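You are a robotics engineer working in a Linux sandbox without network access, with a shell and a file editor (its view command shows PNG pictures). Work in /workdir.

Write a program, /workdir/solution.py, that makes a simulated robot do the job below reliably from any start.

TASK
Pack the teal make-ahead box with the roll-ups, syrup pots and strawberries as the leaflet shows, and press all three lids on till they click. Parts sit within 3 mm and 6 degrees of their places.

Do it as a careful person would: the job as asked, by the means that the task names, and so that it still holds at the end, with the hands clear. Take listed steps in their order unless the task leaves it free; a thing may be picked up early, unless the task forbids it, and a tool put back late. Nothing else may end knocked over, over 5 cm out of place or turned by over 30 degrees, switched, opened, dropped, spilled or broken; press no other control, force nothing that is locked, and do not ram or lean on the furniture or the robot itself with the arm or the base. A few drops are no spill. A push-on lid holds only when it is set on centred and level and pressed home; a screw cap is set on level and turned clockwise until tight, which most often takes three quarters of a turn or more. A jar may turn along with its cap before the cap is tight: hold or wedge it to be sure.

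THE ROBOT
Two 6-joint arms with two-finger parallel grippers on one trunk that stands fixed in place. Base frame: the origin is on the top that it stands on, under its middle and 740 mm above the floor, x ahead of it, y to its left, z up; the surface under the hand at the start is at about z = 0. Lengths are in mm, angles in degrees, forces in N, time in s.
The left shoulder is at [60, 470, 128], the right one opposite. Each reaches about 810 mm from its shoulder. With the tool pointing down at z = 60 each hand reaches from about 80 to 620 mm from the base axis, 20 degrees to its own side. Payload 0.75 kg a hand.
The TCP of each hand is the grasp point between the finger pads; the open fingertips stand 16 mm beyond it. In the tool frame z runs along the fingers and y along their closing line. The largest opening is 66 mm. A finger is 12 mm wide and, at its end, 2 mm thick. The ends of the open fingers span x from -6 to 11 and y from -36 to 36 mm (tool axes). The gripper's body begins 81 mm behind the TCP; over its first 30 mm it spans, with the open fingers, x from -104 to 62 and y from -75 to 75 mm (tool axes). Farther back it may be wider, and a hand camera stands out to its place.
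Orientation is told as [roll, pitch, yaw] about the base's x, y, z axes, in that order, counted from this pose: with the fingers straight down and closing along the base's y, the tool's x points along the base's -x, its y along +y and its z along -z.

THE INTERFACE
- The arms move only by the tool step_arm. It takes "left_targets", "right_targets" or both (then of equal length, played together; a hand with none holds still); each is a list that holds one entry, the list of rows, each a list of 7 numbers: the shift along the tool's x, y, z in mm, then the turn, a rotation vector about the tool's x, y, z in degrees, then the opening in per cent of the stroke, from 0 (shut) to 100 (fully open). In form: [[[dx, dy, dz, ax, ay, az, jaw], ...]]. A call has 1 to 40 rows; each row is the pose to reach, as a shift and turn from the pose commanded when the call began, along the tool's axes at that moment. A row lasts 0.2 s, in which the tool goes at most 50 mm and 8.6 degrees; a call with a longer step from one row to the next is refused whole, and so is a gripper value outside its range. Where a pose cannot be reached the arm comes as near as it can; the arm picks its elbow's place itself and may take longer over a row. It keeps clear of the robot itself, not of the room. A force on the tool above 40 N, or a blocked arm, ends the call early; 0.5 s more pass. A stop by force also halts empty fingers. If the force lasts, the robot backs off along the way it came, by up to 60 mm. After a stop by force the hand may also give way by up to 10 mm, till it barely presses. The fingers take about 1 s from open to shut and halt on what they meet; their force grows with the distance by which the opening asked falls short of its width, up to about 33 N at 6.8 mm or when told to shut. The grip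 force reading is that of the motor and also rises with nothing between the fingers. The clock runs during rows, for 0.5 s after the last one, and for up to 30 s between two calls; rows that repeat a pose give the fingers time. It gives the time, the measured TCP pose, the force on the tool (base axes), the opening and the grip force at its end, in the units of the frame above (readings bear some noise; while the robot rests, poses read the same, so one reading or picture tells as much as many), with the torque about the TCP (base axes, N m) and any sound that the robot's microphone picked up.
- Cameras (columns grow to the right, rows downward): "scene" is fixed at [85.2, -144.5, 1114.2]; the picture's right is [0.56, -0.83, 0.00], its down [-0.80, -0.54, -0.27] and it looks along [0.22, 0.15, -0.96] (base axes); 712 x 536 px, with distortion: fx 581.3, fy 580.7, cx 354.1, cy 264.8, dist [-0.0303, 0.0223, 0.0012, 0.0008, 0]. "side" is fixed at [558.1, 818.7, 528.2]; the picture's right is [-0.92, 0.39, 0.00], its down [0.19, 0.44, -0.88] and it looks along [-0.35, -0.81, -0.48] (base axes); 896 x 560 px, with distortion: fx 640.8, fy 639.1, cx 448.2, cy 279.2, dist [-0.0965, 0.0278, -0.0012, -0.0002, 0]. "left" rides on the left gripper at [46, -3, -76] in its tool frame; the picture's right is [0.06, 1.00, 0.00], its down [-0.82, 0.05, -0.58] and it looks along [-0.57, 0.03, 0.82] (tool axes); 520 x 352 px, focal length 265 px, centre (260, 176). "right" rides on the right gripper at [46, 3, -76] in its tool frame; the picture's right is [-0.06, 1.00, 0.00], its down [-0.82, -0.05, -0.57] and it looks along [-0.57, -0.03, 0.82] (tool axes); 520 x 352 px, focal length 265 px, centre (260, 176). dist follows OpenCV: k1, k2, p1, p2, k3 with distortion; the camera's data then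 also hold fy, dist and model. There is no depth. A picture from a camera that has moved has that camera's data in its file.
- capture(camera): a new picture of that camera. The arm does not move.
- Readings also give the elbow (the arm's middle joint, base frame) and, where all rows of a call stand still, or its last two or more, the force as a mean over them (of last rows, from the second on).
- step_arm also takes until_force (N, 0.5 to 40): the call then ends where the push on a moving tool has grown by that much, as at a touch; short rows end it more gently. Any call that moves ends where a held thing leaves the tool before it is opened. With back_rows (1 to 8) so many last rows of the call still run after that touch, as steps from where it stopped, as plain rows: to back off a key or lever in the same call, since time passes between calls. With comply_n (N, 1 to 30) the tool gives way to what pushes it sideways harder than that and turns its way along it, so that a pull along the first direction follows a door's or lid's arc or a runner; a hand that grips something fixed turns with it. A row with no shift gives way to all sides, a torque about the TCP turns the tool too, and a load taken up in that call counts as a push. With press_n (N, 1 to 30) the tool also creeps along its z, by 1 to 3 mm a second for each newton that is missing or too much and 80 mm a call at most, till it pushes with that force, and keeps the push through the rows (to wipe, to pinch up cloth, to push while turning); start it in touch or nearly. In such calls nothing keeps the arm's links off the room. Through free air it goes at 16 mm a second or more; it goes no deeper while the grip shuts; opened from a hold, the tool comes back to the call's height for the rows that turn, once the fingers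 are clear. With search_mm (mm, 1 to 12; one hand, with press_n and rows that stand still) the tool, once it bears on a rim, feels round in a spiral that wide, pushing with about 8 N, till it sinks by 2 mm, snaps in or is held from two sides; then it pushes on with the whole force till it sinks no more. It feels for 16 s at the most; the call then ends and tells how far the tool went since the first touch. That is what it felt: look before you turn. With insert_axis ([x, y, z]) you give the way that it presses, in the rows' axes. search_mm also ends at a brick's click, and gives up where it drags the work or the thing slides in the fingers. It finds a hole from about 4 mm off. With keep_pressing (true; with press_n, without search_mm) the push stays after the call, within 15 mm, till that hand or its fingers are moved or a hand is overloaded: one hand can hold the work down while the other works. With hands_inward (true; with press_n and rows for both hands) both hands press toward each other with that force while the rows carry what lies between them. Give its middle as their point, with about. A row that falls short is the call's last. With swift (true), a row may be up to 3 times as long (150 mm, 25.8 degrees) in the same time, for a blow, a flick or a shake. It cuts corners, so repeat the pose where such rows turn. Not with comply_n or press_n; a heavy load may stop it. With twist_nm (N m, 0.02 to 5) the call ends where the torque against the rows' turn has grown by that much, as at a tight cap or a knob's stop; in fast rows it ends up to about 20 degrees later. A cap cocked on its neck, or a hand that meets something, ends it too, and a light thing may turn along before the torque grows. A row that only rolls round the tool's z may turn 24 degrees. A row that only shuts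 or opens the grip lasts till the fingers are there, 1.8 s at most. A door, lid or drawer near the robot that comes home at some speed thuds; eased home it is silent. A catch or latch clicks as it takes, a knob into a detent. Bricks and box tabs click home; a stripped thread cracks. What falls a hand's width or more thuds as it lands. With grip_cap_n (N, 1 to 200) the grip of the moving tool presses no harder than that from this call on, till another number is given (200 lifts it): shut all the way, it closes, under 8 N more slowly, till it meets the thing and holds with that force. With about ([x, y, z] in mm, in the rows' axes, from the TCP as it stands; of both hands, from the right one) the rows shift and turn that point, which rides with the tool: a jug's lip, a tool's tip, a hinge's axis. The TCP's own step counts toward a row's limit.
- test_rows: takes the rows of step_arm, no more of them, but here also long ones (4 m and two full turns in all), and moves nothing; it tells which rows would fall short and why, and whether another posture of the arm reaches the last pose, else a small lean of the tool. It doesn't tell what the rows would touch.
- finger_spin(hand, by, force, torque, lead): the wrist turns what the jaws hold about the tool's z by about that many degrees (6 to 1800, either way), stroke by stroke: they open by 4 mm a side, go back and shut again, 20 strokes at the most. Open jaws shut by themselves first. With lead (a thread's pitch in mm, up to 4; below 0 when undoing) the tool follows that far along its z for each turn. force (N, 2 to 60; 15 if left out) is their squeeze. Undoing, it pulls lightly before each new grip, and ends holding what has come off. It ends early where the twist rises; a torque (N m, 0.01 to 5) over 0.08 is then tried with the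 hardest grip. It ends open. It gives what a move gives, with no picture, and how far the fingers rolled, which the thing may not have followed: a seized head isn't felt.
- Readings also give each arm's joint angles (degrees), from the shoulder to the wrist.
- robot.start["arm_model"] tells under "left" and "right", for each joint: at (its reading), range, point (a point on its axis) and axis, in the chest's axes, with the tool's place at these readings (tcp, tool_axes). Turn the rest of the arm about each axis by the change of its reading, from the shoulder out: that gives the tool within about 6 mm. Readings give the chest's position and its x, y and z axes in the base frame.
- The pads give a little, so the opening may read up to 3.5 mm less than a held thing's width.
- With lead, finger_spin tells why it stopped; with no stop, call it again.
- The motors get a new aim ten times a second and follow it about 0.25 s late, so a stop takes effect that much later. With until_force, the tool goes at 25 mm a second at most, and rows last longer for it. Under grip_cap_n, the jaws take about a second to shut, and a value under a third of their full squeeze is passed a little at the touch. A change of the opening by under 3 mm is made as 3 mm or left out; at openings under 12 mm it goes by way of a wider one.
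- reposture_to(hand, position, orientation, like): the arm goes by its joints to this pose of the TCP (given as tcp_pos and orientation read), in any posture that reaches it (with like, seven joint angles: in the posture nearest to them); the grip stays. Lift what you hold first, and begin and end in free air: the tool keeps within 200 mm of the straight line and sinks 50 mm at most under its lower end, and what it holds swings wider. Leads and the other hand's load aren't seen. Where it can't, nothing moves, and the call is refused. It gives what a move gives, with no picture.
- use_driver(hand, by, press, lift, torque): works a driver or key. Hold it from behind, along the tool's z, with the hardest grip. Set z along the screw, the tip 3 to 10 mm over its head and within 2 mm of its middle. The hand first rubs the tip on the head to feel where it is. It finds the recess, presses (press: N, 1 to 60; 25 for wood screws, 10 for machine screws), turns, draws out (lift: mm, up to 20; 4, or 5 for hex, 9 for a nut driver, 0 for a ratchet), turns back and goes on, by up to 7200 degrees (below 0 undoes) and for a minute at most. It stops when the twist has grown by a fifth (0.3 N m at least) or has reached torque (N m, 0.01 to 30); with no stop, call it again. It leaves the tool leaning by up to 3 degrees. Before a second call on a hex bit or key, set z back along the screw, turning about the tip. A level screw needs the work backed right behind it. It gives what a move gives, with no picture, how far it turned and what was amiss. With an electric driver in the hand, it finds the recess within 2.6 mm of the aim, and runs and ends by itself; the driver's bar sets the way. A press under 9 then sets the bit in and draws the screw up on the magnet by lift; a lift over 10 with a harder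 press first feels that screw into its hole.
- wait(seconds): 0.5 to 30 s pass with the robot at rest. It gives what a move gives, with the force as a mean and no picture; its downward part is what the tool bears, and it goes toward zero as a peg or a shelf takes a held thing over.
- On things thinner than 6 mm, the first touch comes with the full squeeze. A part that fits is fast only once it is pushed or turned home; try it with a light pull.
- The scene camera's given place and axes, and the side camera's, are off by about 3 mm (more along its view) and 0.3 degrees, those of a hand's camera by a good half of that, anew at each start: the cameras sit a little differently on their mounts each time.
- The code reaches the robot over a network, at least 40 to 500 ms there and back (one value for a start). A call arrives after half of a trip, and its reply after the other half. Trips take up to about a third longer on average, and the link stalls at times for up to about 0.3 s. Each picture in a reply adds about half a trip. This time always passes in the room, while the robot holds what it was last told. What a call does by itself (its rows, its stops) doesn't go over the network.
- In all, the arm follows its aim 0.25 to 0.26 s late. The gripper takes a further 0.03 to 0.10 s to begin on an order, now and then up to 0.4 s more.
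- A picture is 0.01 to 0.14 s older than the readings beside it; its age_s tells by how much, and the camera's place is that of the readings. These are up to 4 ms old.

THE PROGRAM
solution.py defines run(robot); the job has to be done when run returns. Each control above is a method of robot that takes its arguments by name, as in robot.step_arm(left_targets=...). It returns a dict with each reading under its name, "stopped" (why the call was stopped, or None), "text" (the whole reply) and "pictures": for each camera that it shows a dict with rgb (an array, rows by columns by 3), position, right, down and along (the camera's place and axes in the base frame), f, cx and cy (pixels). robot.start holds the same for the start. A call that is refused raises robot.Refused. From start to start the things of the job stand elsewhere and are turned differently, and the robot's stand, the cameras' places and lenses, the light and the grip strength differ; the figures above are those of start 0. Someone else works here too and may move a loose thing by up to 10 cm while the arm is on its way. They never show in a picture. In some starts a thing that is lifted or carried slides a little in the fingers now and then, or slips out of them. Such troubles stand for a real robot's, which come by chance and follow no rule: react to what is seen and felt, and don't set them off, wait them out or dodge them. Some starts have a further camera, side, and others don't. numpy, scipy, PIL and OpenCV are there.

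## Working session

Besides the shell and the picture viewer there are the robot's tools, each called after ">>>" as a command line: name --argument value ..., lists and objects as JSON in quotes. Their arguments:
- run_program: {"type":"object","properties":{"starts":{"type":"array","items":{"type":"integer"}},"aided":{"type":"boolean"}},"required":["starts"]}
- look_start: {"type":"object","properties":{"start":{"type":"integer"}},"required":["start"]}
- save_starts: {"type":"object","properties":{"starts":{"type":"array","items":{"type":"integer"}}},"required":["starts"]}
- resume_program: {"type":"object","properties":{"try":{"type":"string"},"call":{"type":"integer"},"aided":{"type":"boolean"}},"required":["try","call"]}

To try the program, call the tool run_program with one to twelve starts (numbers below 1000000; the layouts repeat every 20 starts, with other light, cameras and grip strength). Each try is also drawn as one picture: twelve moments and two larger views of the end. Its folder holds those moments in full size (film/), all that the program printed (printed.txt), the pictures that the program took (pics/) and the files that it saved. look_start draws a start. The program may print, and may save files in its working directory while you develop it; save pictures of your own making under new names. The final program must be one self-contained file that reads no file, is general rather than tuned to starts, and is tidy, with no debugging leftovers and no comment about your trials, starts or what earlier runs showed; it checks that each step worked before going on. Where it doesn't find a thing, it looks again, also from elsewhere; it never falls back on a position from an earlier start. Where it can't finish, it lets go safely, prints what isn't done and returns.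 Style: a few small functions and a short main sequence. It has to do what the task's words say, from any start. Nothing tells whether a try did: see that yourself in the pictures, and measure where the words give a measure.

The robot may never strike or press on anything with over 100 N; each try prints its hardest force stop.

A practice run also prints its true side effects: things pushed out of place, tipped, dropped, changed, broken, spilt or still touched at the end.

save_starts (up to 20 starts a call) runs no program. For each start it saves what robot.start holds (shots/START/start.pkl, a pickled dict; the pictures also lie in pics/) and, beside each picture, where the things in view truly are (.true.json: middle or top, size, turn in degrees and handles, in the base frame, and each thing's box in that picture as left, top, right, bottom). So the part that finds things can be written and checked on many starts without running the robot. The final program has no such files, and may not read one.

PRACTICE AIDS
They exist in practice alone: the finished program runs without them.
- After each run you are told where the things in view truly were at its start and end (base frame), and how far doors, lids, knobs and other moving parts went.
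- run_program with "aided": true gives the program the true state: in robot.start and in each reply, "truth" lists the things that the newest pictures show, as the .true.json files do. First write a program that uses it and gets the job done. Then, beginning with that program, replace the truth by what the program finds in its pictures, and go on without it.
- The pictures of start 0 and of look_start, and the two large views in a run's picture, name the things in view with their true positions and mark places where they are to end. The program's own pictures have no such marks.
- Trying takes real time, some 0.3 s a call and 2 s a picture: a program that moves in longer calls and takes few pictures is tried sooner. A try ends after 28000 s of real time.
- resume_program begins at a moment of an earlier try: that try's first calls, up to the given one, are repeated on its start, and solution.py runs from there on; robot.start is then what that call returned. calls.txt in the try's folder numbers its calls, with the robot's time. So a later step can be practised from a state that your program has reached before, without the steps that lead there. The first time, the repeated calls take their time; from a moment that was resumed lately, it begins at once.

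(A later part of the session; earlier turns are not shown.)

>>> run_program --starts '[12]' --aided true

```text
start 12: the program ran to its end; ended at 282 s after 208 calls; force stops 0; side effects: none; picture: runs/006_start12/film.png
truly, at the start (base frame, mm): make-ahead box middle [266.0, -33.0, 28.0], turned -7.0 degrees; long divider middle [283.0, -260.0, 27.0], turned -90.0 degrees; short divider middle [243.0, -225.0, 27.0], turned -90.0 degrees; roll-up rack middle [410.0, 380.0, 24.0], turned -90.0 degrees; french toast roll-up middle [484.0, 225.0, 22.0], turned -90.0 degrees; french toast roll-up middle [428.0, 225.0, 22.0], turned -90.0 degrees; french toast roll-up middle [372.0, 225.0, 22.0], turned -90.0 degrees; french toast roll-up middle [316.0, 225.0, 22.0], turned -90.0 degrees; syrup pot middle [260.0, 410.0, 21.0], turned -90.0 degrees; garnish strawberry middle [253.0, 260.0, 21.0], turned -90.0 degrees; syrup pot middle [260.0, 335.0, 21.0], turned -90.0 degrees; garnish strawberry middle [253.0, 185.0, 21.0], turned -90.0 degrees; syrup pot lid middle [135.0, -312.0, 5.0], turned -47.0 degrees; syrup pot lid middle [255.0, -425.0, 9.0], turned -90.0 degrees; make-ahead box lid middle [415.0, -315.0, 18.0], turned -90.0 degrees; roll-up tray middle [365.0, 295.0, 9.0], turned -90.0 degrees
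truly, at the end (base frame, mm): make-ahead box middle [341.0, -24.0, 28.0], turned -8.0 degrees; long divider middle [283.0, -260.0, 27.0], turned -90.0 degrees; short divider middle [243.0, -225.0, 27.0], turned -90.0 degrees; roll-up rack middle [410.0, 380.0, 24.0], turned -90.0 degrees; french toast roll-up middle [484.0, 225.0, 22.0], turned -90.0 degrees; french toast roll-up middle [428.0, 225.0, 22.0], turned -90.0 degrees; french toast roll-up middle [372.0, 225.0, 22.0], turned -90.0 degrees; french toast roll-up middle [316.0, 225.0, 22.0], turned -90.0 degrees; syrup pot middle [260.0, 410.0, 21.0], turned -90.0 degrees; garnish strawberry middle [253.0, 260.0, 21.0], turned -90.0 degrees; syrup pot middle [260.0, 335.0, 21.0], turned -90.0 degrees; garnish strawberry middle [253.0, 185.0, 21.0], turned -90.0 degrees; syrup pot lid middle [135.0, -312.0, 5.0], turned -47.0 degrees; syrup pot lid middle [255.0, -425.0, 9.0], turned -90.0 degrees; make-ahead box lid middle [415.0, -315.0, 18.0], turned -90.0 degrees; box lid tray middle [365.0, -315.0, 8.0], turned -90.0 degrees
 -1.7] open 66.0 0.0 []
 right t 232.8 cmd [ 350. -300.  200.] err [-5.1  0.5 -5.5] [-0.3  1.1 -0.1] F [-2.2, -1.4, -1.4] open 66.0 0.2 []
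 right t 234.4 cmd [ 450. -200.  220.] err [-1.   0.9 -9.5] [-0.5  1.2  0. ] F [-2.1, -1.2, -1.2] open 66.0 0.0 []
 right t 236.5 cmd [ 560. -175.  160.] err [-5.5 -0.1 -8. ] [-0.5  1.3  0.1] F [-3.3, -2.1, -0.3] open 66.0 0.1 []
 right t 238.7 cmd [ 560. -165.  145.] err [-2.7 -2.5 -7.8] [-0.5  1.2  0.3] F [-3.9, -2.4, -1.1] open 66.0 0.0 []
 right t 240.9 cmd [ 555. -100.  150.] err [-3.9  1.4 -8.4] [-1.   1.3  0.1] F [-3.7, -2.2, -1.0] open 66.0 0.0 []
 right t 243.0 cmd [550. -70. 150.] err [ 0.8 -0.7 -6.3] [-0.9  0.8 -0.3] F [0.7, -0.3, 0.9] open 66.0 0.0 []
 right t 245.5 cmd [ 580. -150.  215.] err [  1.6   2.3 -23.3] [-0.6  2.1 -0.2] F [4.5, 3.0, 0.5] open 66.0 0.1 []
 right t 248.1 cmd [ 400. -300.  220.] err [  3.3   2.1 -12.2] [-0.3  1.   0. ] F [2.9, 1.8, 0.5] open 66.0 0.1 []
 left t 250.2 cmd [450. 200. 220.] err [-4.  -0.9 -6.8] [ 0.7  0.9 -0.2] F [-3.2, 2.4, -1.6] open 66.0 0.1 []
 left t 252.3 cmd [560. 140. 160.] err [-2.2 -1.3 -9.9] [0.5 1.4 0. ] F [-5.5, 4.0, -1.5] open 66.0 0.2 []
 left t 254.3 cmd [555. 130. 145.] err [  1.9   1.8 -25.1] [1.6 1.8 0.2] F [5.3, -4.9, 0.6] open 66.0 0.0 []
 left t 256.5 cmd [550.  70. 150.] err [ -3.    0.9 -14.1] [1.2 1.3 0.3] F [-0.9, 1.9, -1.1] open 66.0 0.1 []
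 left t 258.5 cmd [545.  50. 150.] err [ -2.2   3.5 -12.7] [1.3 1.  0.1] F [-3.8, 3.1, -0.4] open 66.0 0.0 []
 left t 260.9 cmd [580. 130. 215.] err [  0.4  -2.  -29.9] [1.3 2.6 0.4] F [0.5, 0.8, -0.8] open 66.0 0.1 []
 left t 263.7 cmd [400. 300. 220.] err [  2.6  -3.  -14.6] [ 0.5  1.2 -0.1] F [3.2, -1.6, 1.0] open 66.0 0.1 []
 left t 266.2 cmd [277.2  57.8 120. ] err [-5.1  6.9 -6.3] [ 1.   0.6 -0.2] F [-2.1, 1.5, 0.1] open 33.0 0.1 []
 left t 268.1 cmd [277.2  57.8  45. ] err [-1.4 -0.5 -0.9] [ 0.5  0.3 -0. ] F [0.2, -1.4, 1.2] open 33.0 0.0 []
grip left t 270.1 cmd [277.2  57.8  45. ] err [-1.7 -1.  -2.2] [ 0.5  0.4 -0.5] F [0.2, -1.5, 7.0] open 8.9 33.0 []
drag left t 273.6 cmd [367.2  67.8  47. ] err [-15.4  -5.6  -4.6] [ 0.4  0.8 -2.1] F [-6.8, 3.3, 3.8] open 8.8 33.4 []
 left t 276.9 cmd [367.2  67.8  47. ] err [-15.5  -5.4  -4.4] [ 0.6  0.9 -2.1] F [-0.8, 1.3, -0.1] open 32.8 0.1 []
 left t 278.4 cmd [367.2  67.8 150. ] err [ -2.    2.1 -23.6] [2.1 1.8 0.1] F [0.7, -0.7, -1.8] open 32.8 0.1 []
 left t 281.0 cmd [350. 400. 220.] err [ 0.7 -2.  -8.7] [0.2 0.9 0.3] F [2.2, -0.4, 0.8] open 32.8 0.2 []
```

```bash
cd /workdir && ls . dev runs w && cat dev/exlib.py && cat dev/ex3.py && cat runs/006_start12/printed.txt | head -60
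```

```text
.:
dev
pics
runs
shots
solution.py
start0
w

dev:
ex1.py
ex2.py
ex3.py
exlib.py
kin_test.py
sheet.py
t1.py
t2.py
t3.py
t4.py
t5.py
t6.py
v0.py

runs:
002_start7
003_start7
004_start7
005_start12
006_start12

w:
T12.pkl
layouts.txt
s.png
s1.png
scenes0.png
scenes1.png
scenes2.png
scenes3.png
scenes4.png
z.png
import numpy as np, pickle, time
from scipy.spatial.transform import Rotation as Rot
R0 = np.diag([-1., 1., -1.])
def rpy(o): return Rot.from_euler('xyz', o, degrees=True).as_matrix() @ R0
SH = {'left': np.array([60., 470, 128]), 'right': np.array([60., -470, 128])}
def ik(side, p, R):
    w = np.array(p, float) - 199.8 * R[:, 2] - SH[side]
    q1 = np.arctan2(w[1], w[0]); r = np.hypot(w[0], w[1]); d = np.linalg.norm(w)
    a, b, off = np.hypot(59.55, 300), 300., np.arctan2(59.55, 300)
    c = (d * d - a * a - b * b) / (2 * a * b)
    if c > 1: return None, d
    e = np.arccos(c)
    q2 = np.arctan2(r, w[2]) - np.arctan2(b * np.sin(e), a + b * np.cos(e)) - off
    q4 = e + off
    M = Rot.from_euler('ZY', [q1, q2 + q4]).as_matrix().T @ R
    q5, q6, q7 = Rot.from_matrix(M).as_euler('ZYZ')
    return np.degrees([q1, q2, q4, q5, q6, q7]), d
LOG = []
class Arm:
    def __init__(s, robot, side):
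        s.robot, s.side = robot, side
        s.r = robot.start
        s.p, s.R = s.pos(), s.rot()
        s.jaw = 100 * s.r[s.side + '_opening'] / 66
    def pos(s): return np.array(s.r[s.side + '_tcp_pos'])
    def rot(s): return rpy(s.r[s.side + '_orientation'])
    def rows(s, p, R, jaw, step=40, turn=8):
        d = s.R.T @ (p - s.p); w = Rot.from_matrix(s.R.T @ R).as_rotvec(degrees=True)
        n = int(max(1, np.ceil(np.linalg.norm(d) / step), np.ceil(np.linalg.norm(w) / turn)))
        return [[*(d * k / n), *(w * k / n), jaw] for k in range(1, n + 1)]
    def go(s, p=None, o=None, jaw=None, step=40, hold=0, tag='', **kw):
        p = s.p if p is None else np.array(p, float); R = s.R if o is None else (rpy(o) if np.ndim(o) == 1 else o)
        q, d = ik(s.side, p, R)
        if q is None or d > 602 or q[4] > 125:
            print('UNREACHABLE', s.side, p, o, d, q); return None
        if jaw is not None: s.jaw = jaw
        rows = s.rows(p, R, s.jaw, step); rows += rows[-1:] * hold
        s.r = s.robot.step_arm(**{s.side + '_targets': [[[float(v) for v in r] for r in rows]]}, **kw)
        s.p, s.R = p, R
        LOG.append(dict(kind='go', side=s.side, tag=tag, p=p, R=R, r=s.r))
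        e = Rot.from_matrix(s.rot() @ R.T).as_rotvec(degrees=True)
        extra = [l for l in s.r['text'].split('\n') if not l.startswith(('left_', 'right_', 'chest', 'clock', 'left joints', 'right joints'))]
        print(tag, s.side, 't', s.r['clock'], 'cmd', p.round(1), 'err', (s.pos() - p).round(1), e.round(1), 'F', s.r[s.side + '_contact_force'], 'open', s.r[s.side + '_opening'], s.r[s.side + '_grasp_force'], extra)
        if s.r['stopped'] or 'out of reach' in s.r['text']: s.p, s.R = s.pos(), s.rot()
        return s.r
    def snap(s, tag='', cam=None):
        r = s.robot.capture(camera=cam or s.side)
        LOG.append(dict(kind='snap', side=s.side, tag=tag, p=s.p, R=s.R, r=r, last=s.r))
        return r
def save(): pickle.dump(LOG, open('log.pkl', 'wb'))
def fk(side, q):
    R = np.eye(3); p = SH[side].copy()
    for a, ax, off in zip(q, 'zyyzyz', [(0, 0, 0), (59.55, 0, 300), (0, 0, 300), (0, 0, 0), (0, 0, 199.8), (0, 0, 0)]):
        R = R @ Rot.from_euler(ax, a, degrees=True).as_matrix(); p = p + R @ off
    return p, R
def sync(A, p, o):
    A.r = A.robot.reposture_to(hand=A.side, position=[float(v) for v in p], orientation=[float(v) for v in o]); A.p, A.R = np.array(p, float), rpy(o)
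    print('sync', A.r['clock'], A.pos(), A.r[A.side + '_orientation'], A.r[A.side + '_joint angles'], A.r['stopped'], A.r['text'].split('\n')[-4:-2])
def run(robot):
    L, R = Arm(robot, 'left'), Arm(robot, 'right')
    rng = np.random.default_rng(0)
    sync(L, [350, 400, 220], [0, 0, 0]); sync(R, [330, -200, 220], [0, 0, 0])
    for A, p in ((R, [170, -150, 70]), (L, [150, 150, 70])):
        A.go([p[0], p[1], 200]); A.go(p, [0, 0, 90 if A is R else -90])
        for j in (100, 75, 50, 25, 8, 0, 40, 100):
            A.go(jaw=j, hold=4); A.snap('fing')
        A.go([p[0], p[1], 200]); A.go([300, p[1] * 2, 200], [0, 0, 0])
    for A, p in ((R, [270, -30, 110]), (L, [270, 20, 110]), (R, [300, -300, 90])):
        A.go([p[0], p[1], 200]); A.go(p, hold=2)
        q0 = ik(A.side, A.p, A.R)[0]
        for k in range(40):
            q = q0 + rng.uniform(-1, 1, 6) * [.6, 1.2, 1.2, 1, 1, 1]
            A.go(*fk(A.side, q), tag='fric', hold=k % 2)
        A.go([p[0], p[1], 200], [0, 0, 0]); A.go([350, 400 if A is L else -300, 200])
    R.go([450, -200, 220], [0, 0, 0])
    for p, o in [([560, -175, 160], [0, -15, 0]), ([560, -165, 145], [0, -15, 0]), ([555, -100, 150], [15, -15, 0]), ([550, -70, 150], [22, -15, 0]), ([580, -150, 215], [15, -25, 0])]:
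        if R.go(p, o, hold=2): R.snap('leaf')
    R.go([400, -300, 220], [0, 0, 0])
    L.go([450, 200, 220], [0, 0, 0])
    for p, o in [([560, 140, 160], [-5, -15, 0]), ([555, 130, 145], [-8, -15, 0]), ([550, 70, 150], [-22, -15, 0]), ([545, 50, 150], [-25, -15, 0]), ([580, 130, 215], [-15, -25, 0])]:
        if L.go(p, o, hold=2): L.snap('leaf')
    L.go([400, 300, 220], [0, 0, 0])
    # slide the box by its wall
    c, s = np.cos(np.radians(-7)), np.sin(np.radians(-7))
    g = np.array([266 - s * 91.5, -33 + c * 91.5, 0])
    L.go(g + [0, 0, 120], [0, 0, -7], jaw=50); L.go(g + [0, 0, 45], step=15); L.go(jaw=0, hold=3, tag='grip')
    L.snap('drag')
    L.go(g + [90, 10, 47], step=10, tag='drag'); L.snap('drag'); L.go(jaw=50, hold=3); L.go(g + [90, 10, 150]); L.go([350, 400, 220])
    L.snap('scene', 'scene')
    save()
sync 1.2 [351.7 399.3 215.1] [0.4, 1.2, 0.0] [13.6, -10.3, 0.0, 103.9, 0.0, 87.7, 13.6] None ['right_joint angles: [62.0, 28.8, 0.0, 44.0, 0.1, 108.2, 61.8]', 'right_elbow: [151.9, -296.0, 362.2]']
sync 3.1 [ 330.2 -198.3  209.5] [-1.3, 1.2, 0.0] [45.2, 5.8, 0.0, 86.4, 0.0, 89.6, 45.1] None ['right_joint angles: [45.2, 5.8, 0.0, 86.4, 0.0, 89.6, 45.1]', 'right_elbow: [123.0, -407.0, 421.2]']
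 right t 5.0 cmd [ 170. -150.  200.] err [-0.4  1.4 -5.7] [-1.6  0.4  0.2] F [0.6, 2.7, -0.3] open 66.0 0.1 []
 right t 8.2 cmd [ 170. -150.   70.] err [ 0.1  0.1 -1.2] [-0.5  0.2 -0. ] F [0.7, -0.1, 1.0] open 66.0 0.0 []
 right t 10.1 cmd [ 170. -150.   70.] err [ 0.  -0.1 -1.7] [-0.5  0.2 -0. ] F [-0.3, -0.9, 1.4] open 66.0 0.2 []
 right t 12.7 cmd [ 170. -150.   70.] err [ 0.2 -0.5 -2.6] [-0.5  0.1 -0.1] F [0.5, 0.3, 0.9] open 50.0 0.0 []
 right t 15.3 cmd [ 170. -150.   70.] err [-0.2 -0.7 -2.9] [-0.5  0.2 -0.1] F [-0.2, -1.3, 0.6] open 33.0 0.1 []
 right t 17.9 cmd [ 170. -150.   70.] err [ 0.1 -0.9 -3.1] [-0.6  0.1 -0.1] F [-0.1, -0.8, 0.6] open 16.0 0.1 []
 right t 20.8 cmd [ 170. -150.   70.] err [-0.3 -1.  -3.4] [-0.6  0.2 -0. ] F [-0.2, -0.3, 0.3] open 6.0 0.2 []
 right t 23.2 cmd [ 170. -150.   70.] err [ 0.  -1.2 -3.6] [-0.7  0.1 -0.1] F [0.0, 0.1, 1.3] open 0.0 26.2 []
 right t 26.1 cmd [ 170. -150.   70.] err [-0.7 -1.6 -3.7] [-0.8  0.2 -0. ] F [-0.6, -0.8, 0.1] open 26.0 0.1 []
 right t 28.9 cmd [ 170. -150.   70.] err [-0.3 -0.8 -3.8] [-0.6  0.2 -0. ] F [0.8, 1.2, 0.9] open 66.0 0.1 []
 right t 31.1 cmd [ 170. -150.  200.] err [ -0.2  -0.6 -13.1] [-1.7  0.5 -0. ] F [0.5, 1.2, -0.9] open 66.0 0.0 []
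 right t 34.4 cmd [ 300. -300.  200.] err [-2.6  0.1 -6.5] [-0.8  1.2  0.3] F [-0.5, 0.9, -0.8] open 66.0 0.1 []
 left t 37.1 cmd [150. 150. 200.] err [-0.7  5.4 -6.4] [ 1.   0.4 -0.2] F [-1.7, 2.5, -0.6] open 66.0 0.1 []
 left t 40.3 cmd [150. 150.  70.] err [ 0.8  0.  -1.1] [0.1 0.2 0.1] F [0.8, -1.1, 1.2] open 66.0 0.1 []
 left t 42.2 cmd [150. 150.  70.] err [ 0.8  0.6 -2. ] [0.2 0.2 0.1] F [-0.3, 0.8, -0.1] open 66.0 0.1 []
 left t 45.2 cmd [150. 150.  70.] err [ 0.4  1.8 -3.3] [0.6 0.4 0.1] F [-0.2, 0.8, -0.1] open 50.0 0.1 []
 left t 48.0 cmd [150. 150.  70.] err [ 1.3  2.  -3.3] [0.8 0.1 0.2] F [-0.1, 0.6, 0.5] open 33.0 0.1 []
 left t 50.6 cmd [150. 150.  70.] err [ 1.6  0.9 -3.7] [0.5 0.  0.2] F [0.3, -0.5, 1.9] open 16.0 0.1 []
 left t 53.3 cmd [150. 150.  70.] err [ 1.5  1.1 -4. ] [0.5 0.1 0.2] F [0.2, 1.1, 0.2] open 6.0 0.0 []
 left t 55.9 cmd [150. 150.  70.] err [ 1.4  1.2 -4.1] [0.6 0.1 0.2] F [0.0, 1.0, -0.7] open 0.0 26.3 []
 left t 58.7 cmd [150. 150.  70.] err [ 1.4  1.5 -4.1] [0.6 0.1 0.2] F [0.1, 0.0, -0.3] open 26.0 0.0 []
 left t 61.8 cmd [150. 150.  70.] err [ 1.2  1.9 -4.2] [0.7 0.2 0.2] F [0.2, 0.4, 0.5] open 66.0 0.0 []
 left t 64.0 cmd [150. 150. 200.] err [ -1.    2.4 -14.2] [2.1 0.5 0.1] F [-0.5, 0.1, -0.9] open 66.0 0.0 []
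 left t 67.4 cmd [300. 300. 200.] err [-2.3 -0.1 -6.8] [ 0.7  0.9 -0.3] F [-1.4, 0.5, -1.8] open 66.0 0.0 []
 right t 69.7 cmd [270. -30. 200.] err [-2.9 -3.2 -6.7] [-1.   0.5  0.2] F [-1.1, -2.6, -1.1] open 66.0 0.0 []
 right t 71.5 cmd [270. -30. 110.] err [ 0.   0.5 -3.1] [-0.6  0.3  0. ] F [-0.5, 0.1, 1.9] open 66.0 0.1 []
fric right t 72.6 cmd [272.9 -28.3 120.4] err [ -0.8  -1.6 -12. ] [-1.3  1.1  0.2] F [-1.1, -2.2, -1.1] open 66.0 0.1 []
fric right t 74.0 cmd [265.1 -30.8 104.8] err [ 1.8  0.  -1.8] [-0.4 -0.  -0.1] F [0.9, 0.3, 0.6] open 66.0 0.0 []
fric right t 75.0 cmd [266.7 -33.6 116.7] err [  2.9  -1.3 -15.7] [-1.8  1.  -0.2] F [1.0, 3.5, -0.3] open 66.0 0.1 []
fric right t 76.3 cmd [275.8 -28.5 117.5] err [ -0.7  -3.1 -10.7] [-1.6  1.   0.2] F [-0.1, -2.0, -1.8] open 66.0 0.0 []
fric right t 77.3 cmd [263.1 -34.  106.3] err [  2.5  -2.4 -10.2] [-1.3  0.5 -0. ] F [0.0, 3.2, 0.5] open 66.0 0.0 []
fric right t 78.6 cmd [268.5 -25.1 116.8] err [  0.4  -6.2 -15.1] [-2.1  1.2 -0.2] F [-0.1, 0.0, -1.1] open 66.0 0.1 []
fric right t 79.7 cmd [268.6 -35.6  96.8] err [ 0.1 -1.6 -1.3] [-0.3  0.2 -0.1] F [-0.3, 0.0, 0.8] open 66.0 0.1 []
fric right t 81.0 cmd [268.1 -25.6 114.7] err [ -1.   -5.4 -16. ] [-2.2  1.   0.1] F [0.5, -0.2, -0.8] open 66.0 0.0 []
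fric right t 82.0 cmd [272.8 -38.1  99.8] err [-3.2 -1.1 -4.7] [-0.5  0.4 -0.2] F [0.0, 1.1, 0.2] open 66.0 0.0 []
fric right t 83.3 cmd [270.8 -27.5 117.8] err [ -1.7  -5.9 -18.8] [-2.7  1.2 -0.2] F [0.0, 0.1, -1.6] open 66.0 0.0 []
fric right t 84.4 cmd [272.9 -24.9 121.4] err [ -2.1  -4.8 -17.5] [-2.3  1.3 -0. ] F [0.7, 0.9, -1.1] open 66.0 0.1 []
fric right t 85.7 cmd [275.3 -32.4 102.6] err [-2.8 -0.5 -2.9] [-0.1  0.4  0.3] F [0.6, -0.5, 1.1] open 66.0 0.0 []
fric right t 86.9 cmd [270.5 -31.6 100.7] err [ 0.8 -3.1 -3.5] [-0.5 -0.   0.1] F [0.8, 0.1, 0.7] open 66.0 0.0 []
fric right t 88.2 cmd [264.6 -30.7 107.6] err [ -0.6  -2.1 -13.3] [-1.5  0.6 -0.1] F [2.1, 3.0, 0.0] open 66.0 0.1 []
fric right t 89.2 cmd [268.2 -28.9 102.6] err [-2.7 -2.7 -8.4] [-1.3  0.2  0.4] F [0.1, 0.2, -0.5] open 66.0 0.0 []
fric right t 90.5 cmd [264.4 -25.8 106.4] err [-2.7 -3.9 -6.2] [-0.9  0.3 -0. ] F [-1.1, -2.7, -0.4] open 66.0 0.1 []
fric right t 91.6 cmd [269.2 -34.7  95.7] err [-1.8 -0.8 -2.2] [-0.5  0.2 -0.2] F [0.3, 0.3, 1.2] open 66.0 0.1 []
fric right t 92.8 cmd [268.1 -26.3 104.2] err [-1.1 -4.2 -7.2] [-1.1  0.9 -0.2] F [-1.6, -2.7, -0.6] open 66.0 0.1 []
fric right t 93.9 cmd [275.8 -36.1 103.9] err [ 0.6 -0.4 -7. ] [-0.7  0.7  0. ] F [-0.2, 0.3, -0.9] open 66.0 0.0 []
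fric right t 95.2 cmd [267.3 -36.5 104.6] err [  1.6  -1.6 -12. ] [-1.3  0.8 -0.1] F [1.4, 1.6, 0.5] open 66.0 0.1 []
fric right t 96.3 cmd [269.6 -33.5 105.7] err [ -1.2  -2.3 -14.1] [-2.1  0.6  0.2] F [1.0, 1.8, -0.6] open 66.0 0.1 []
fric right t 97.5 cmd [269.2 -25.7 120.3] err [ -1.4  -5.2 -20.1] [-2.4  1.2 -0. ] F [1.3, 0.3, -1.7] open 66.0 0.1 []
fric right t 98.6 cmd [267.7 -28.9 111.4] err [ -0.3  -2.7 -10.6] [-1.2  0.3  0.3] F [0.6, 1.2, 0.6] open 66.0 0.0 []
fric right t 99.9 cmd [264.  -30.4 112. ] err [  0.8  -2.3 -12.2] [-1.3  0.7 -0.1] F [0.9, 2.8, 0.6] open 66.0 0.1 []
fric right t 101.0 cmd [271.1 -24.8 107.2] err [-2.  -4.7 -7.5] [-1.4  0.4  0.3] F [-0.3, -2.6, 0.4] open 66.0 0.0 []
fric right t 102.2 cmd [276.3 -26.2 118.1] err [ -2.7  -3.  -18.4] [-2.   1.2 -0. ] F [0.6, 2.7, -0.7] open 66.0 0.0 []
fric right t 103.3 cmd [267.4 -31.9 113.1] err [ -0.1  -0.9 -16.7] [-1.6  1.1 -0.1] F [1.4, 3.7, -1.3] open 66.0 0.1 []
fric right t 104.6 cmd [270.5 -32.3  96.9] err [-1.2 -1.7 -5.8] [-0.7  0.3  0.1] F [-1.3, 0.1, 0.9] open 66.0 0.0 []
fric right t 105.7 cmd [264.7 -24.2 111.7] err [  1.2  -4.  -16.2] [-2.   0.7 -0.3] F [-0.6, -0.6, -1.3] open 66.0 0.1 []
fric right t 107.0 cmd [261.5 -31.6 101.7] err [ 1.2 -0.6 -6.1] [-0.7  0.3 -0. ] F [0.0, 0.0, 0.9] open 66.0 0.0 []
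fric right t 108.0 cmd [266.6 -25.7 119.6] err [ -1.2  -3.9 -22.3] [-2.5  1.4  0.1] F [1.5, 1.5, -1.2] open 66.0 0.1 []
fric right t 109.4 cmd [270.9 -29.3 100.8] err [-1.5 -2.  -8.2] [-0.8  0.6  0.5] F [1.2, 1.2, 0.7] open 66.0 0.0 []
```

```bash
cd /workdir && cat dev/v0.py && cat dev/sheet.py && ls runs/006_start12 runs/006_start12/pics | head -120
```

```text
import numpy as np, cv2, pickle
from scipy.spatial import ConvexHull
from scipy.spatial.transform import Rotation as Rot
np.set_printoptions(precision=2, suppress=True, linewidth=200)
def pose(p=(0,0,0), rotvec=(0,0,0)):
    T=np.eye(4); T[:3,:3]=Rot.from_rotvec(rotvec,degrees=True).as_matrix(); T[:3,3]=p; return T
def flat(x,y,z=0,yaw=0): return pose((x,y,z),(0,0,yaw))
def twist(T): return np.r_[T[:3,3],Rot.from_matrix(T[:3,:3]).as_rotvec(degrees=True)]
def moved(T,d): return T@pose(d[:3],d[3:])
def inv(T): return np.linalg.inv(T)
def app(T,P): return np.asarray(P,float)@T[:3,:3].T+T[:3,3]
def unit(v): return v/np.linalg.norm(v,axis=-1,keepdims=True)
def block(x,y,z): return np.array([(a,b,c) for a in x for b in y for c in z],float)
def disc(r,z,n=32,c=(0,0)):
    a=np.arange(n)*2*np.pi/n; return np.c_[c[0]+r*np.cos(a),c[1]+r*np.sin(a),np.full(n,z)]
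class Shape:
    def __init__(s,solids,spacing=3.):
        s.solids=[];rows=[];s.ab=[];base=0
        for k,pts in enumerate(solids):
            h=ConvexHull(pts); eq=h.equations
            s.solids.append((h.points[h.vertices],np.unique(eq.round(5),axis=0)))
            for i,tri in enumerate(h.simplices):
                for c,j in enumerate(h.neighbors[i]):
                    if j>i and eq[i,:3]@eq[j,:3]<.9999:
                        a,b=h.points[np.delete(tri,c)]; L=np.linalg.norm(b-a); n=max(1,round(L/spacing))
                        rows+=[np.r_[a+(b-a)*(m+.5)/n,(b-a)/L,eq[i,:3],eq[j,:3],L/n/spacing,k] for m in range(n)]
                        s.ab+=[(*(np.delete(tri,c)+base),(m+.5)/n) for m in range(n)]
            base+=len(pts)
        rows=np.array(rows); s.pts,s.dirs,s.n1,s.n2=np.split(rows[:,:12],4,axis=1); s.w=rows[:,12]; s.k=rows[:,13].astype(int)
        s.ab=np.array(s.ab); s.sharp=(s.n1*s.n2).sum(1)<.75
    def depth(s,T,rays,grow=0.):
        """z of first hit of rays (x,y,1)"""
        out=np.full(len(rays),np.inf); Ti=inv(T); o=Ti[:3,3]; d=rays@Ti[:3,:3].T
        for v,eq in s.solids:
            c=app(T,v); sel=slice(None)
            if c[:,2].min()>5:
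                q=c[:,:2]/c[:,2:]; m=(abs(grow)*2+.1)/c[:,2].min()
                sel=np.flatnonzero(((rays[:,:2]>q.min(0)-m)&(rays[:,:2]<q.max(0)+m)).all(1))
                if not len(sel): continue
            a=d[sel]@eq[:,:3].T; t=-(eq[:,:3]@o+eq[:,3]-grow)/np.where(abs(a)<1e-9,1e-9,a)
            t0=np.where(a<0,t,0).max(1); t1=np.where(a>=0,t,np.inf).min(1)
            out[sel]=np.minimum(out[sel],np.where(t0<t1,t0,np.inf))
        return out
class View:
    def __init__(s,pic):
        s.rgb=pic['rgb']; s.f=pic['f']; s.c=np.array([pic['cx'],pic['cy']])-.5
        s.T=np.eye(4); s.T[:3,:3]=Rot.from_matrix(np.c_[pic['right'],pic['down'],pic['along']]).as_matrix(); s.T[:3,3]=pic['position']
        s.img=cv2.GaussianBlur(s.rgb.astype(np.float32),(0,0),.6)
    def pix(s,P): return P[:,:2]/P[:,2:]*s.f+s.c
    def rays(s,uv): return np.c_[(uv-s.c)/s.f,np.ones(len(uv))]
def sample(img,uv): return cv2.remap(img,uv[...,0].astype(np.float32),uv[...,1].astype(np.float32),cv2.INTER_LINEAR,borderMode=cv2.BORDER_REPLICATE)
def edges(v,sh,T,others=()):
    P=app(T,sh.pts); R=T[:3,:3]
    f1=((sh.n1@R.T)*P).sum(1)<0; f2=((sh.n2@R.T)*P).sum(1)<0
    i=np.flatnonzero(np.where(sh.sharp,f1|f2,f1^f2)&(P[:,2]>20))
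    uv=v.pix(P[i]); ok=((uv>2)&(uv<np.array(v.rgb.shape[1::-1])-3)).all(1); i=i[ok]; uv=uv[ok]
    rays=v.rays(uv); d=sh.depth(T,rays,-.15)
    for o,To,g in others: d=np.minimum(d,o.depth(To,rays,g))
    ok=d>P[i,2]-.3; i=i[ok]; uv=uv[ok]; P=P[i]
    t=v.pix(P+.1*sh.dirs[i]@R.T)-uv; L=np.linalg.norm(t,axis=1)*10; t=unit(t+1e-9); n=np.c_[-t[:,1],t[:,0]]
    g=np.c_[n,-(n*P[:,:2]).sum(1)/P[:,2]]*(v.f/P[:,2:])@R
    J=np.c_[g,np.radians(np.cross(sh.pts[i],g))]
    side=np.isfinite(sh.depth(T,v.rays(uv+1.5*n))).astype(int)-np.isfinite(sh.depth(T,v.rays(uv-1.5*n)))
    return i,uv,n,J,side,sh.w[i]*np.minimum(1,L)
def draw(v,items,scale=3,others=()):
    im=cv2.resize(v.rgb[:,:,::-1],None,fx=scale,fy=scale,interpolation=cv2.INTER_CUBIC)
    for sh,T,col in items:
        for p in edges(v,sh,T,others)[1]: cv2.circle(im,tuple(np.round(((p+.5)*scale-.5)*4).astype(int)),4,col,-1,shift=2)
    return im
def teal(img):
    r,g,b=np.moveaxis(img,-1,0); return np.clip(((g+b)/2-r)/((g+b)/2+r+20)*6-.5,0,1)
def fit(v,sh,T,sig,member,others=(),ranges=(30,12,5,3),mask=None):
    T0=T.copy(); prior=np.diag(1/np.array(sig,float)**2)
    for R in ranges:
        i,uv,n,J,side,w0=edges(v,sh,T,others)
        if len(i)<10: return T,None,0
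        u=np.arange(-R-3,R+3.1,.5); t=np.c_[n[:,1],-n[:,0]]
        g=uv[:,None]+u[None,:,None]*n[:,None]
        prof=sum(sample(v.img,g+k*t[:,None]) for k in (-1,0,1))/3
        m=member(prof); lg=np.log(prof+25)
        G=np.linalg.norm(lg[:,2:]-lg[:,:-2],axis=2); G=np.pad(G,((0,0),(1,1)))
        a,b,c=np.roll(G,1,1),G,np.roll(G,-1,1)
        pk=(b>a)&(b>=c); pk[:,:5]=pk[:,-5:]=False
        pos=u+.25*(a-c)/np.minimum(a-2*b+c,-1e-6)
        mp,mm=np.roll(m,-5,1),np.roll(m,5,1)
        cls=np.where(side[:,None]==0,.5*mp*mm*(R<10),np.clip(side[:,None]*(mp-mm),0,1))
        S=pk*cls*G**2/(G**2+.04**2)
        if mask is not None: S*=sample(mask,g)<.01
        pos=np.where(pk,pos,0); d=np.zeros(6); e0=twist(inv(T0)@T)
        for s in np.geomspace(R/2,max(.6,R/8),8):
            r=pos-(J@d)[:,None]; k=S*np.exp(-.5*(r/s)**2); tot=k.sum(1); r=(k*r).sum(1)/(tot+1e-9)
            w=w0*tot/(tot+.15)/s**2/4
            H=J.T@(J*w[:,None]); d+=np.linalg.solve(H+prior,J.T@(w*r)-prior@(e0+d))
        T=moved(T,d)
    return T,H,float((w0*tot/(tot+.15)).sum()/w0.sum())
def fingermask(v):
    hsv=v.img.max(2); m=((hsv<70)&(teal(v.img)<.6)).astype(np.uint8)
    m=cv2.morphologyEx(m,cv2.MORPH_OPEN,np.ones((5,5),np.uint8))
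    return cv2.dilate(m,np.ones((7,7),np.uint8)).astype(np.float32)
def walls(a=115,b=93,h=56,t=3,c=2):
    S=[]
    for s in (-1,1):
        S.append(block((-a+c,a-c),(s*(b-t),s*b),(0,h))); S.append(block((s*(a-t),s*a),(-b+c,b-c),(0,h)))
    return S+[block((-a+c,a-c),(-b+c,b-c),(0,3))]
def ortho(views,Ts,origin,ex,ey,ur,vr,res,masks=None):
    us=np.arange(ur[0],ur[1],res); vs=np.arange(vr[1],vr[0],-res); U,V=np.meshgrid(us,vs)
    P=np.array(origin)+U[...,None]*np.array(ex)+V[...,None]*np.array(ey); acc=0;wt=1e-6
    for k,(v,T) in enumerate(zip(views,Ts)):
        uv=v.pix(app(T,P.reshape(-1,3))).reshape(*U.shape,2)
        im=cv2.remap(v.rgb,uv[...,0].astype(np.float32),uv[...,1].astype(np.float32),cv2.INTER_CUBIC).astype(float)
        m=((uv>1)&(uv<np.array([518,350]))).all(-1)*(1 if masks is None else sample(masks[k],uv)<.01)
        acc=acc+im*m[...,None]; wt=wt+m
    im=np.clip(acc/wt[...,None],0,255).astype(np.uint8)[:,:,::-1].copy()
    for u in range(int(np.ceil(ur[0]/10))*10,int(ur[1]),10):
        x=int(round((u-ur[0])/res)); cv2.line(im,(x,0),(x,8),(0,0,255)); cv2.putText(im,str(u),(x-10,20),0,.4,(0,0,255))
        for w in range(int(np.ceil(vr[0]/10))*10,int(vr[1]),10):
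            y=int(round((vr[1]-w)/res)); cv2.circle(im,(x,y),1,(0,0,255),-1); cv2.putText(im,str(w),(0,y+4),0,.4,(0,0,255))
    return im
def ringsolids(c,r0,r1,z0,z1,n=24):
    a,b,c2,d=disc(r0,z0,n,c),disc(r1,z0,n,c),disc(r0,z1,n,c),disc(r1,z1,n,c)
    return [np.array([P[j%n] for P in (a,b,c2,d) for j in (i,i+1)]) for i in range(n)]
def boxsolids(fz=11,x0=17.5,x1=60,y0=21,y1=74.5,t=1.2):
    S=walls()
    for s in (-1,1):
        for y in (y0,y1): S.append(block((x0,x1-t),(s*y-t,s*y+t),(2,fz)))
        S.append(block((x1-t,x1+t),(s*y0,s*y1),(2,fz)))
    return S
def boxsolids2(fz=11,x0=17.5,x1=60,y0=21,y1=74.5,t=1.3,sx=9.6,g=2.6,rt=3,rz=41,ry=85,rx=107,rc=(84.3,47.6),rr=(19.6,21.6),rh=10):
    S=walls()
    for s in (-1,1):
        for y in (y0,y1): S.append(block((x0,x1-t),(s*y-t,s*y+t),(2,fz)))
        S.append(block((x1-t,x1+t),(s*y0,s*y1),(2,fz)))
        for k in (-1,1): S.append(block((sx+k*g,sx+k*(g+rt)),(s*ry,s*91),(2,rz)))
        S.append(block((rx,113),(s*g,s*(g+rt)),(2,rz)))
        S+=ringsolids((rc[0],s*rc[1]),*rr,2,rh,16)
    return S
SH = {'left': np.array([60., 470, 128]), 'right': np.array([60., -470, 128])}
def chain(side,q):
    """axes and points of the six joints for reported angles"""
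    q=np.array(q)[[0,1,3,4,5,6]]*(np.array([-1,1,1,-1,1,-1]) if side=='left' else 1)
    T=pose(SH[side]); A=[];P=[]
    for qq,ax,off in zip(q,(2,1,1,2,1,2),[(0,0,0),(0,0,0),(59.55,0,300),(0,0,200),(0,0,100),(0,0,104.8)]):
        T=T@pose(off,np.eye(3)[ax]*qq); A.append(T[:3,ax]);P.append(T[:3,3])
    return np.array(A),np.array(P),T@pose((0,0,95))

def repoint(sh,solids):
    P=np.vstack(solids); a,b,t=sh.ab[:,0].astype(int),sh.ab[:,1].astype(int),sh.ab[:,2:]; return P[a]*(1-t)+P[b]*t
def measure(v,sh,T,member,mask=None,R=3,others=()):
    i,uv,n,J,side,w0=edges(v,sh,T,others)
    if len(i)<3: return None
    u=np.arange(-R-3,R+3.1,.5); t=np.c_[n[:,1],-n[:,0]]; g=uv[:,None]+u[None,:,None]*n[:,None]
    prof=sum(sample(v.img,g+k*t[:,None]) for k in (-1,0,1))/3
    m=member(prof); lg=prof/128
    G=np.linalg.norm(lg[:,2:]-lg[:,:-2],axis=2); G=np.pad(G,((0,0),(1,1)))
    a,b,c=np.roll(G,1,1),G,np.roll(G,-1,1); pk=(b>a)&(b>=c); pk[:,:5]=pk[:,-5:]=False
    pos=np.where(pk,u+.25*(a-c)/np.minimum(a-2*b+c,-1e-6),0)
    mp,mm=np.roll(m,-5,1),np.roll(m,5,1)
    S=pk*np.where(side[:,None]==0,.5*mp*mm,np.clip(side[:,None]*(mp-mm),0,1))*G**2/(G**2+.04**2)
    if mask is not None: S*=sample(mask,g)<.01
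    k=S*np.exp(-.5*(pos/(R/3))**2); tot=k.sum(1)
    return i,uv,n,J,(k*pos).sum(1)/(tot+1e-9),w0*tot/(tot+.15),side
def bundle(V,Ts,make,par,free,member,M,iters=4,intr=False,psig=(15,15,15,4,4,4),R=3,others=None):
    par=dict(par); T0=[T.copy() for T in Ts]
    for it in range(iters):
        sh=Shape(make(**par),2.); D=[(repoint(sh,make(**{**par,f:par[f]+.01}))-sh.pts)/.01 for f in free]
        ng=len(free)+4; A=np.eye(ng)*.05; A[-4:,-4:]=np.eye(4)*(1e-4 if intr else 1e9); b=np.zeros(ng); loc=[]; rs=[]
        for k,(v,T) in enumerate(zip(V,Ts)):
            mm=measure(v,sh,T,member,M[k],R,others[k] if others else ())
            if mm is None: loc.append(None); continue
            i,uv,n,J,r,w,side=mm; x=(uv-v.c)/v.f; nx=(n*x).sum(1)
            Jg=np.c_[np.array([(J[:,:3]*d[i]).sum(1) for d in D]).T.reshape(len(i),-1),nx,n,nx*(x*x).sum(1)*v.f]
            pr=np.diag(1/np.array(psig,float)**2)*4
            H=J.T@(J*w[:,None])+pr; Hi=np.linalg.inv(H); C=J.T@(Jg*w[:,None]); bl=J.T@(w*r)-pr@twist(inv(T0[k])@T)
            A+=Jg.T@(Jg*w[:,None])-C.T@Hi@C; b+=Jg.T@(w*r)-C.T@Hi@bl; loc.append((Hi,C,bl)); rs.append(np.sqrt((w*r*r).sum()/w.sum()))
        d=np.linalg.solve(A,b); k1=d[-1]
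        for f,dd in zip(free,d): par[f]+=dd
        for k,lc in enumerate(loc):
            if lc: Ts[k]=moved(Ts[k],lc[0]@(lc[2]-lc[1]@d))
            V[k].f+=d[-4]; V[k].c=V[k].c+d[-3:-1]
    print({f:round(float(par[f]),2) for f in free},'f',round(V[0].f,1),V[0].c,'k1',round(k1,4),'rms',np.round(np.mean(rs),3))
    return par
def boxp(a=115,b=93,h=56,t=3,fz=11,x0=17.5,x1=60,y0=21,y1=74.5,ft=1.3,sx=9.6,g=2.6,rt=3,rz=41,ry=85,rx=107,cx=84.3,cy=47.6,r0=19.6,r1=21.6,rh=10,fl=3,dr=0):
    S=[]
    for s in (-1,1):
        S.append(np.r_[block((-a+4,a-4),(s*(b-t),s*b),(h,)),block((-a+4,a-4),(s*(b-t-dr),s*(b-dr)),(0,))])
        S.append(np.r_[block((s*(a-t),s*a),(-b+4,b-4),(h,)),block((s*(a-t-dr),s*(a-dr)),(-b+4,b-4),(0,))])
        for y in (y0,y1): S.append(block((x0,x1-ft),(s*y-ft,s*y+ft),(fl,fz)))
        S.append(block((x1-ft,x1+ft),(s*y0,s*y1),(fl,fz)))
        for k in (-1,1): S.append(block((sx+k*g,sx+k*(g+rt)),(s*ry,s*(b-t+1)),(fl,rz)))
        S.append(block((rx,a-t+1),(s*g,s*(g+rt)),(fl,rz)))
        S+=ringsolids((cx,s*cy),r0,r1,fl,rh,16)
    return S+[block((-a+2,a-2),(-b+2,b-2),(0,fl+.2))]
import sys, pickle, cv2, numpy as np
def sheet(ims, out, cols=2, scale=1.5):
    ims=[cv2.resize(i,None,fx=scale,fy=scale,interpolation=cv2.INTER_CUBIC) for i in ims]
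    while len(ims)%cols: ims.append(np.zeros_like(ims[0]))
    cv2.imwrite(out,np.vstack([np.hstack(ims[i:i+cols]) for i in range(0,len(ims),cols)]))
if __name__=='__main__':
    L=pickle.load(open(sys.argv[1]+'/log.pkl','rb'))
    ims=[list(l['r']['pictures'].values())[0]['rgb'][::-1,::-1,::-1].copy() for l in L if l['kind']=='snap' and l['tag'] in sys.argv[2].split(',')]
    sheet(ims,'w/s.png',int(sys.argv[3]) if len(sys.argv)>3 else 2,float(sys.argv[4]) if len(sys.argv)>4 else 1.5)
runs/006_start12:
calls.txt
film
film.png
log.pkl
pics
printed.txt
solution.py

runs/006_start12/pics:
000_left.json
000_left.png
000_right.json
000_right.png
000_scene.json
000_scene.png
000_side.json
000_side.png
007_right.json
007_right.png
009_right.json
009_right.png
012_right.json
012_right.png
014_right.json
014_right.png
017_right.json
017_right.png
019_right.json
019_right.png
022_right.json
022_right.png
024_right.json
024_right.png
033_left.json
033_left.png
035_left.json
035_left.png
038_left.json
038_left.png
040_left.json
040_left.png
043_left.json
043_left.png
045_left.json
045_left.png
048_left.json
048_left.png
050_left.json
050_left.png
209_right.json
209_right.png
212_right.json
212_right.png
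214_right.json
214_right.png
216_right.json
216_right.png
218_right.json
218_right.png
223_left.json
223_left.png
225_left.json
225_left.png
227_left.json
227_left.png
229_left.json
229_left.png
231_left.json
231_left.png
237_left.json
237_left.png
239_left.json
239_left.png
244_scene.json
244_scene.png
```

```bash
cd /workdir && python dev/sheet.py runs/006_start12 leaf 2 1.7 && cp w/s.png w/s1.png && python dev/sheet.py runs/006_start12 fing 4 0.9
```

```text
(no output)
```

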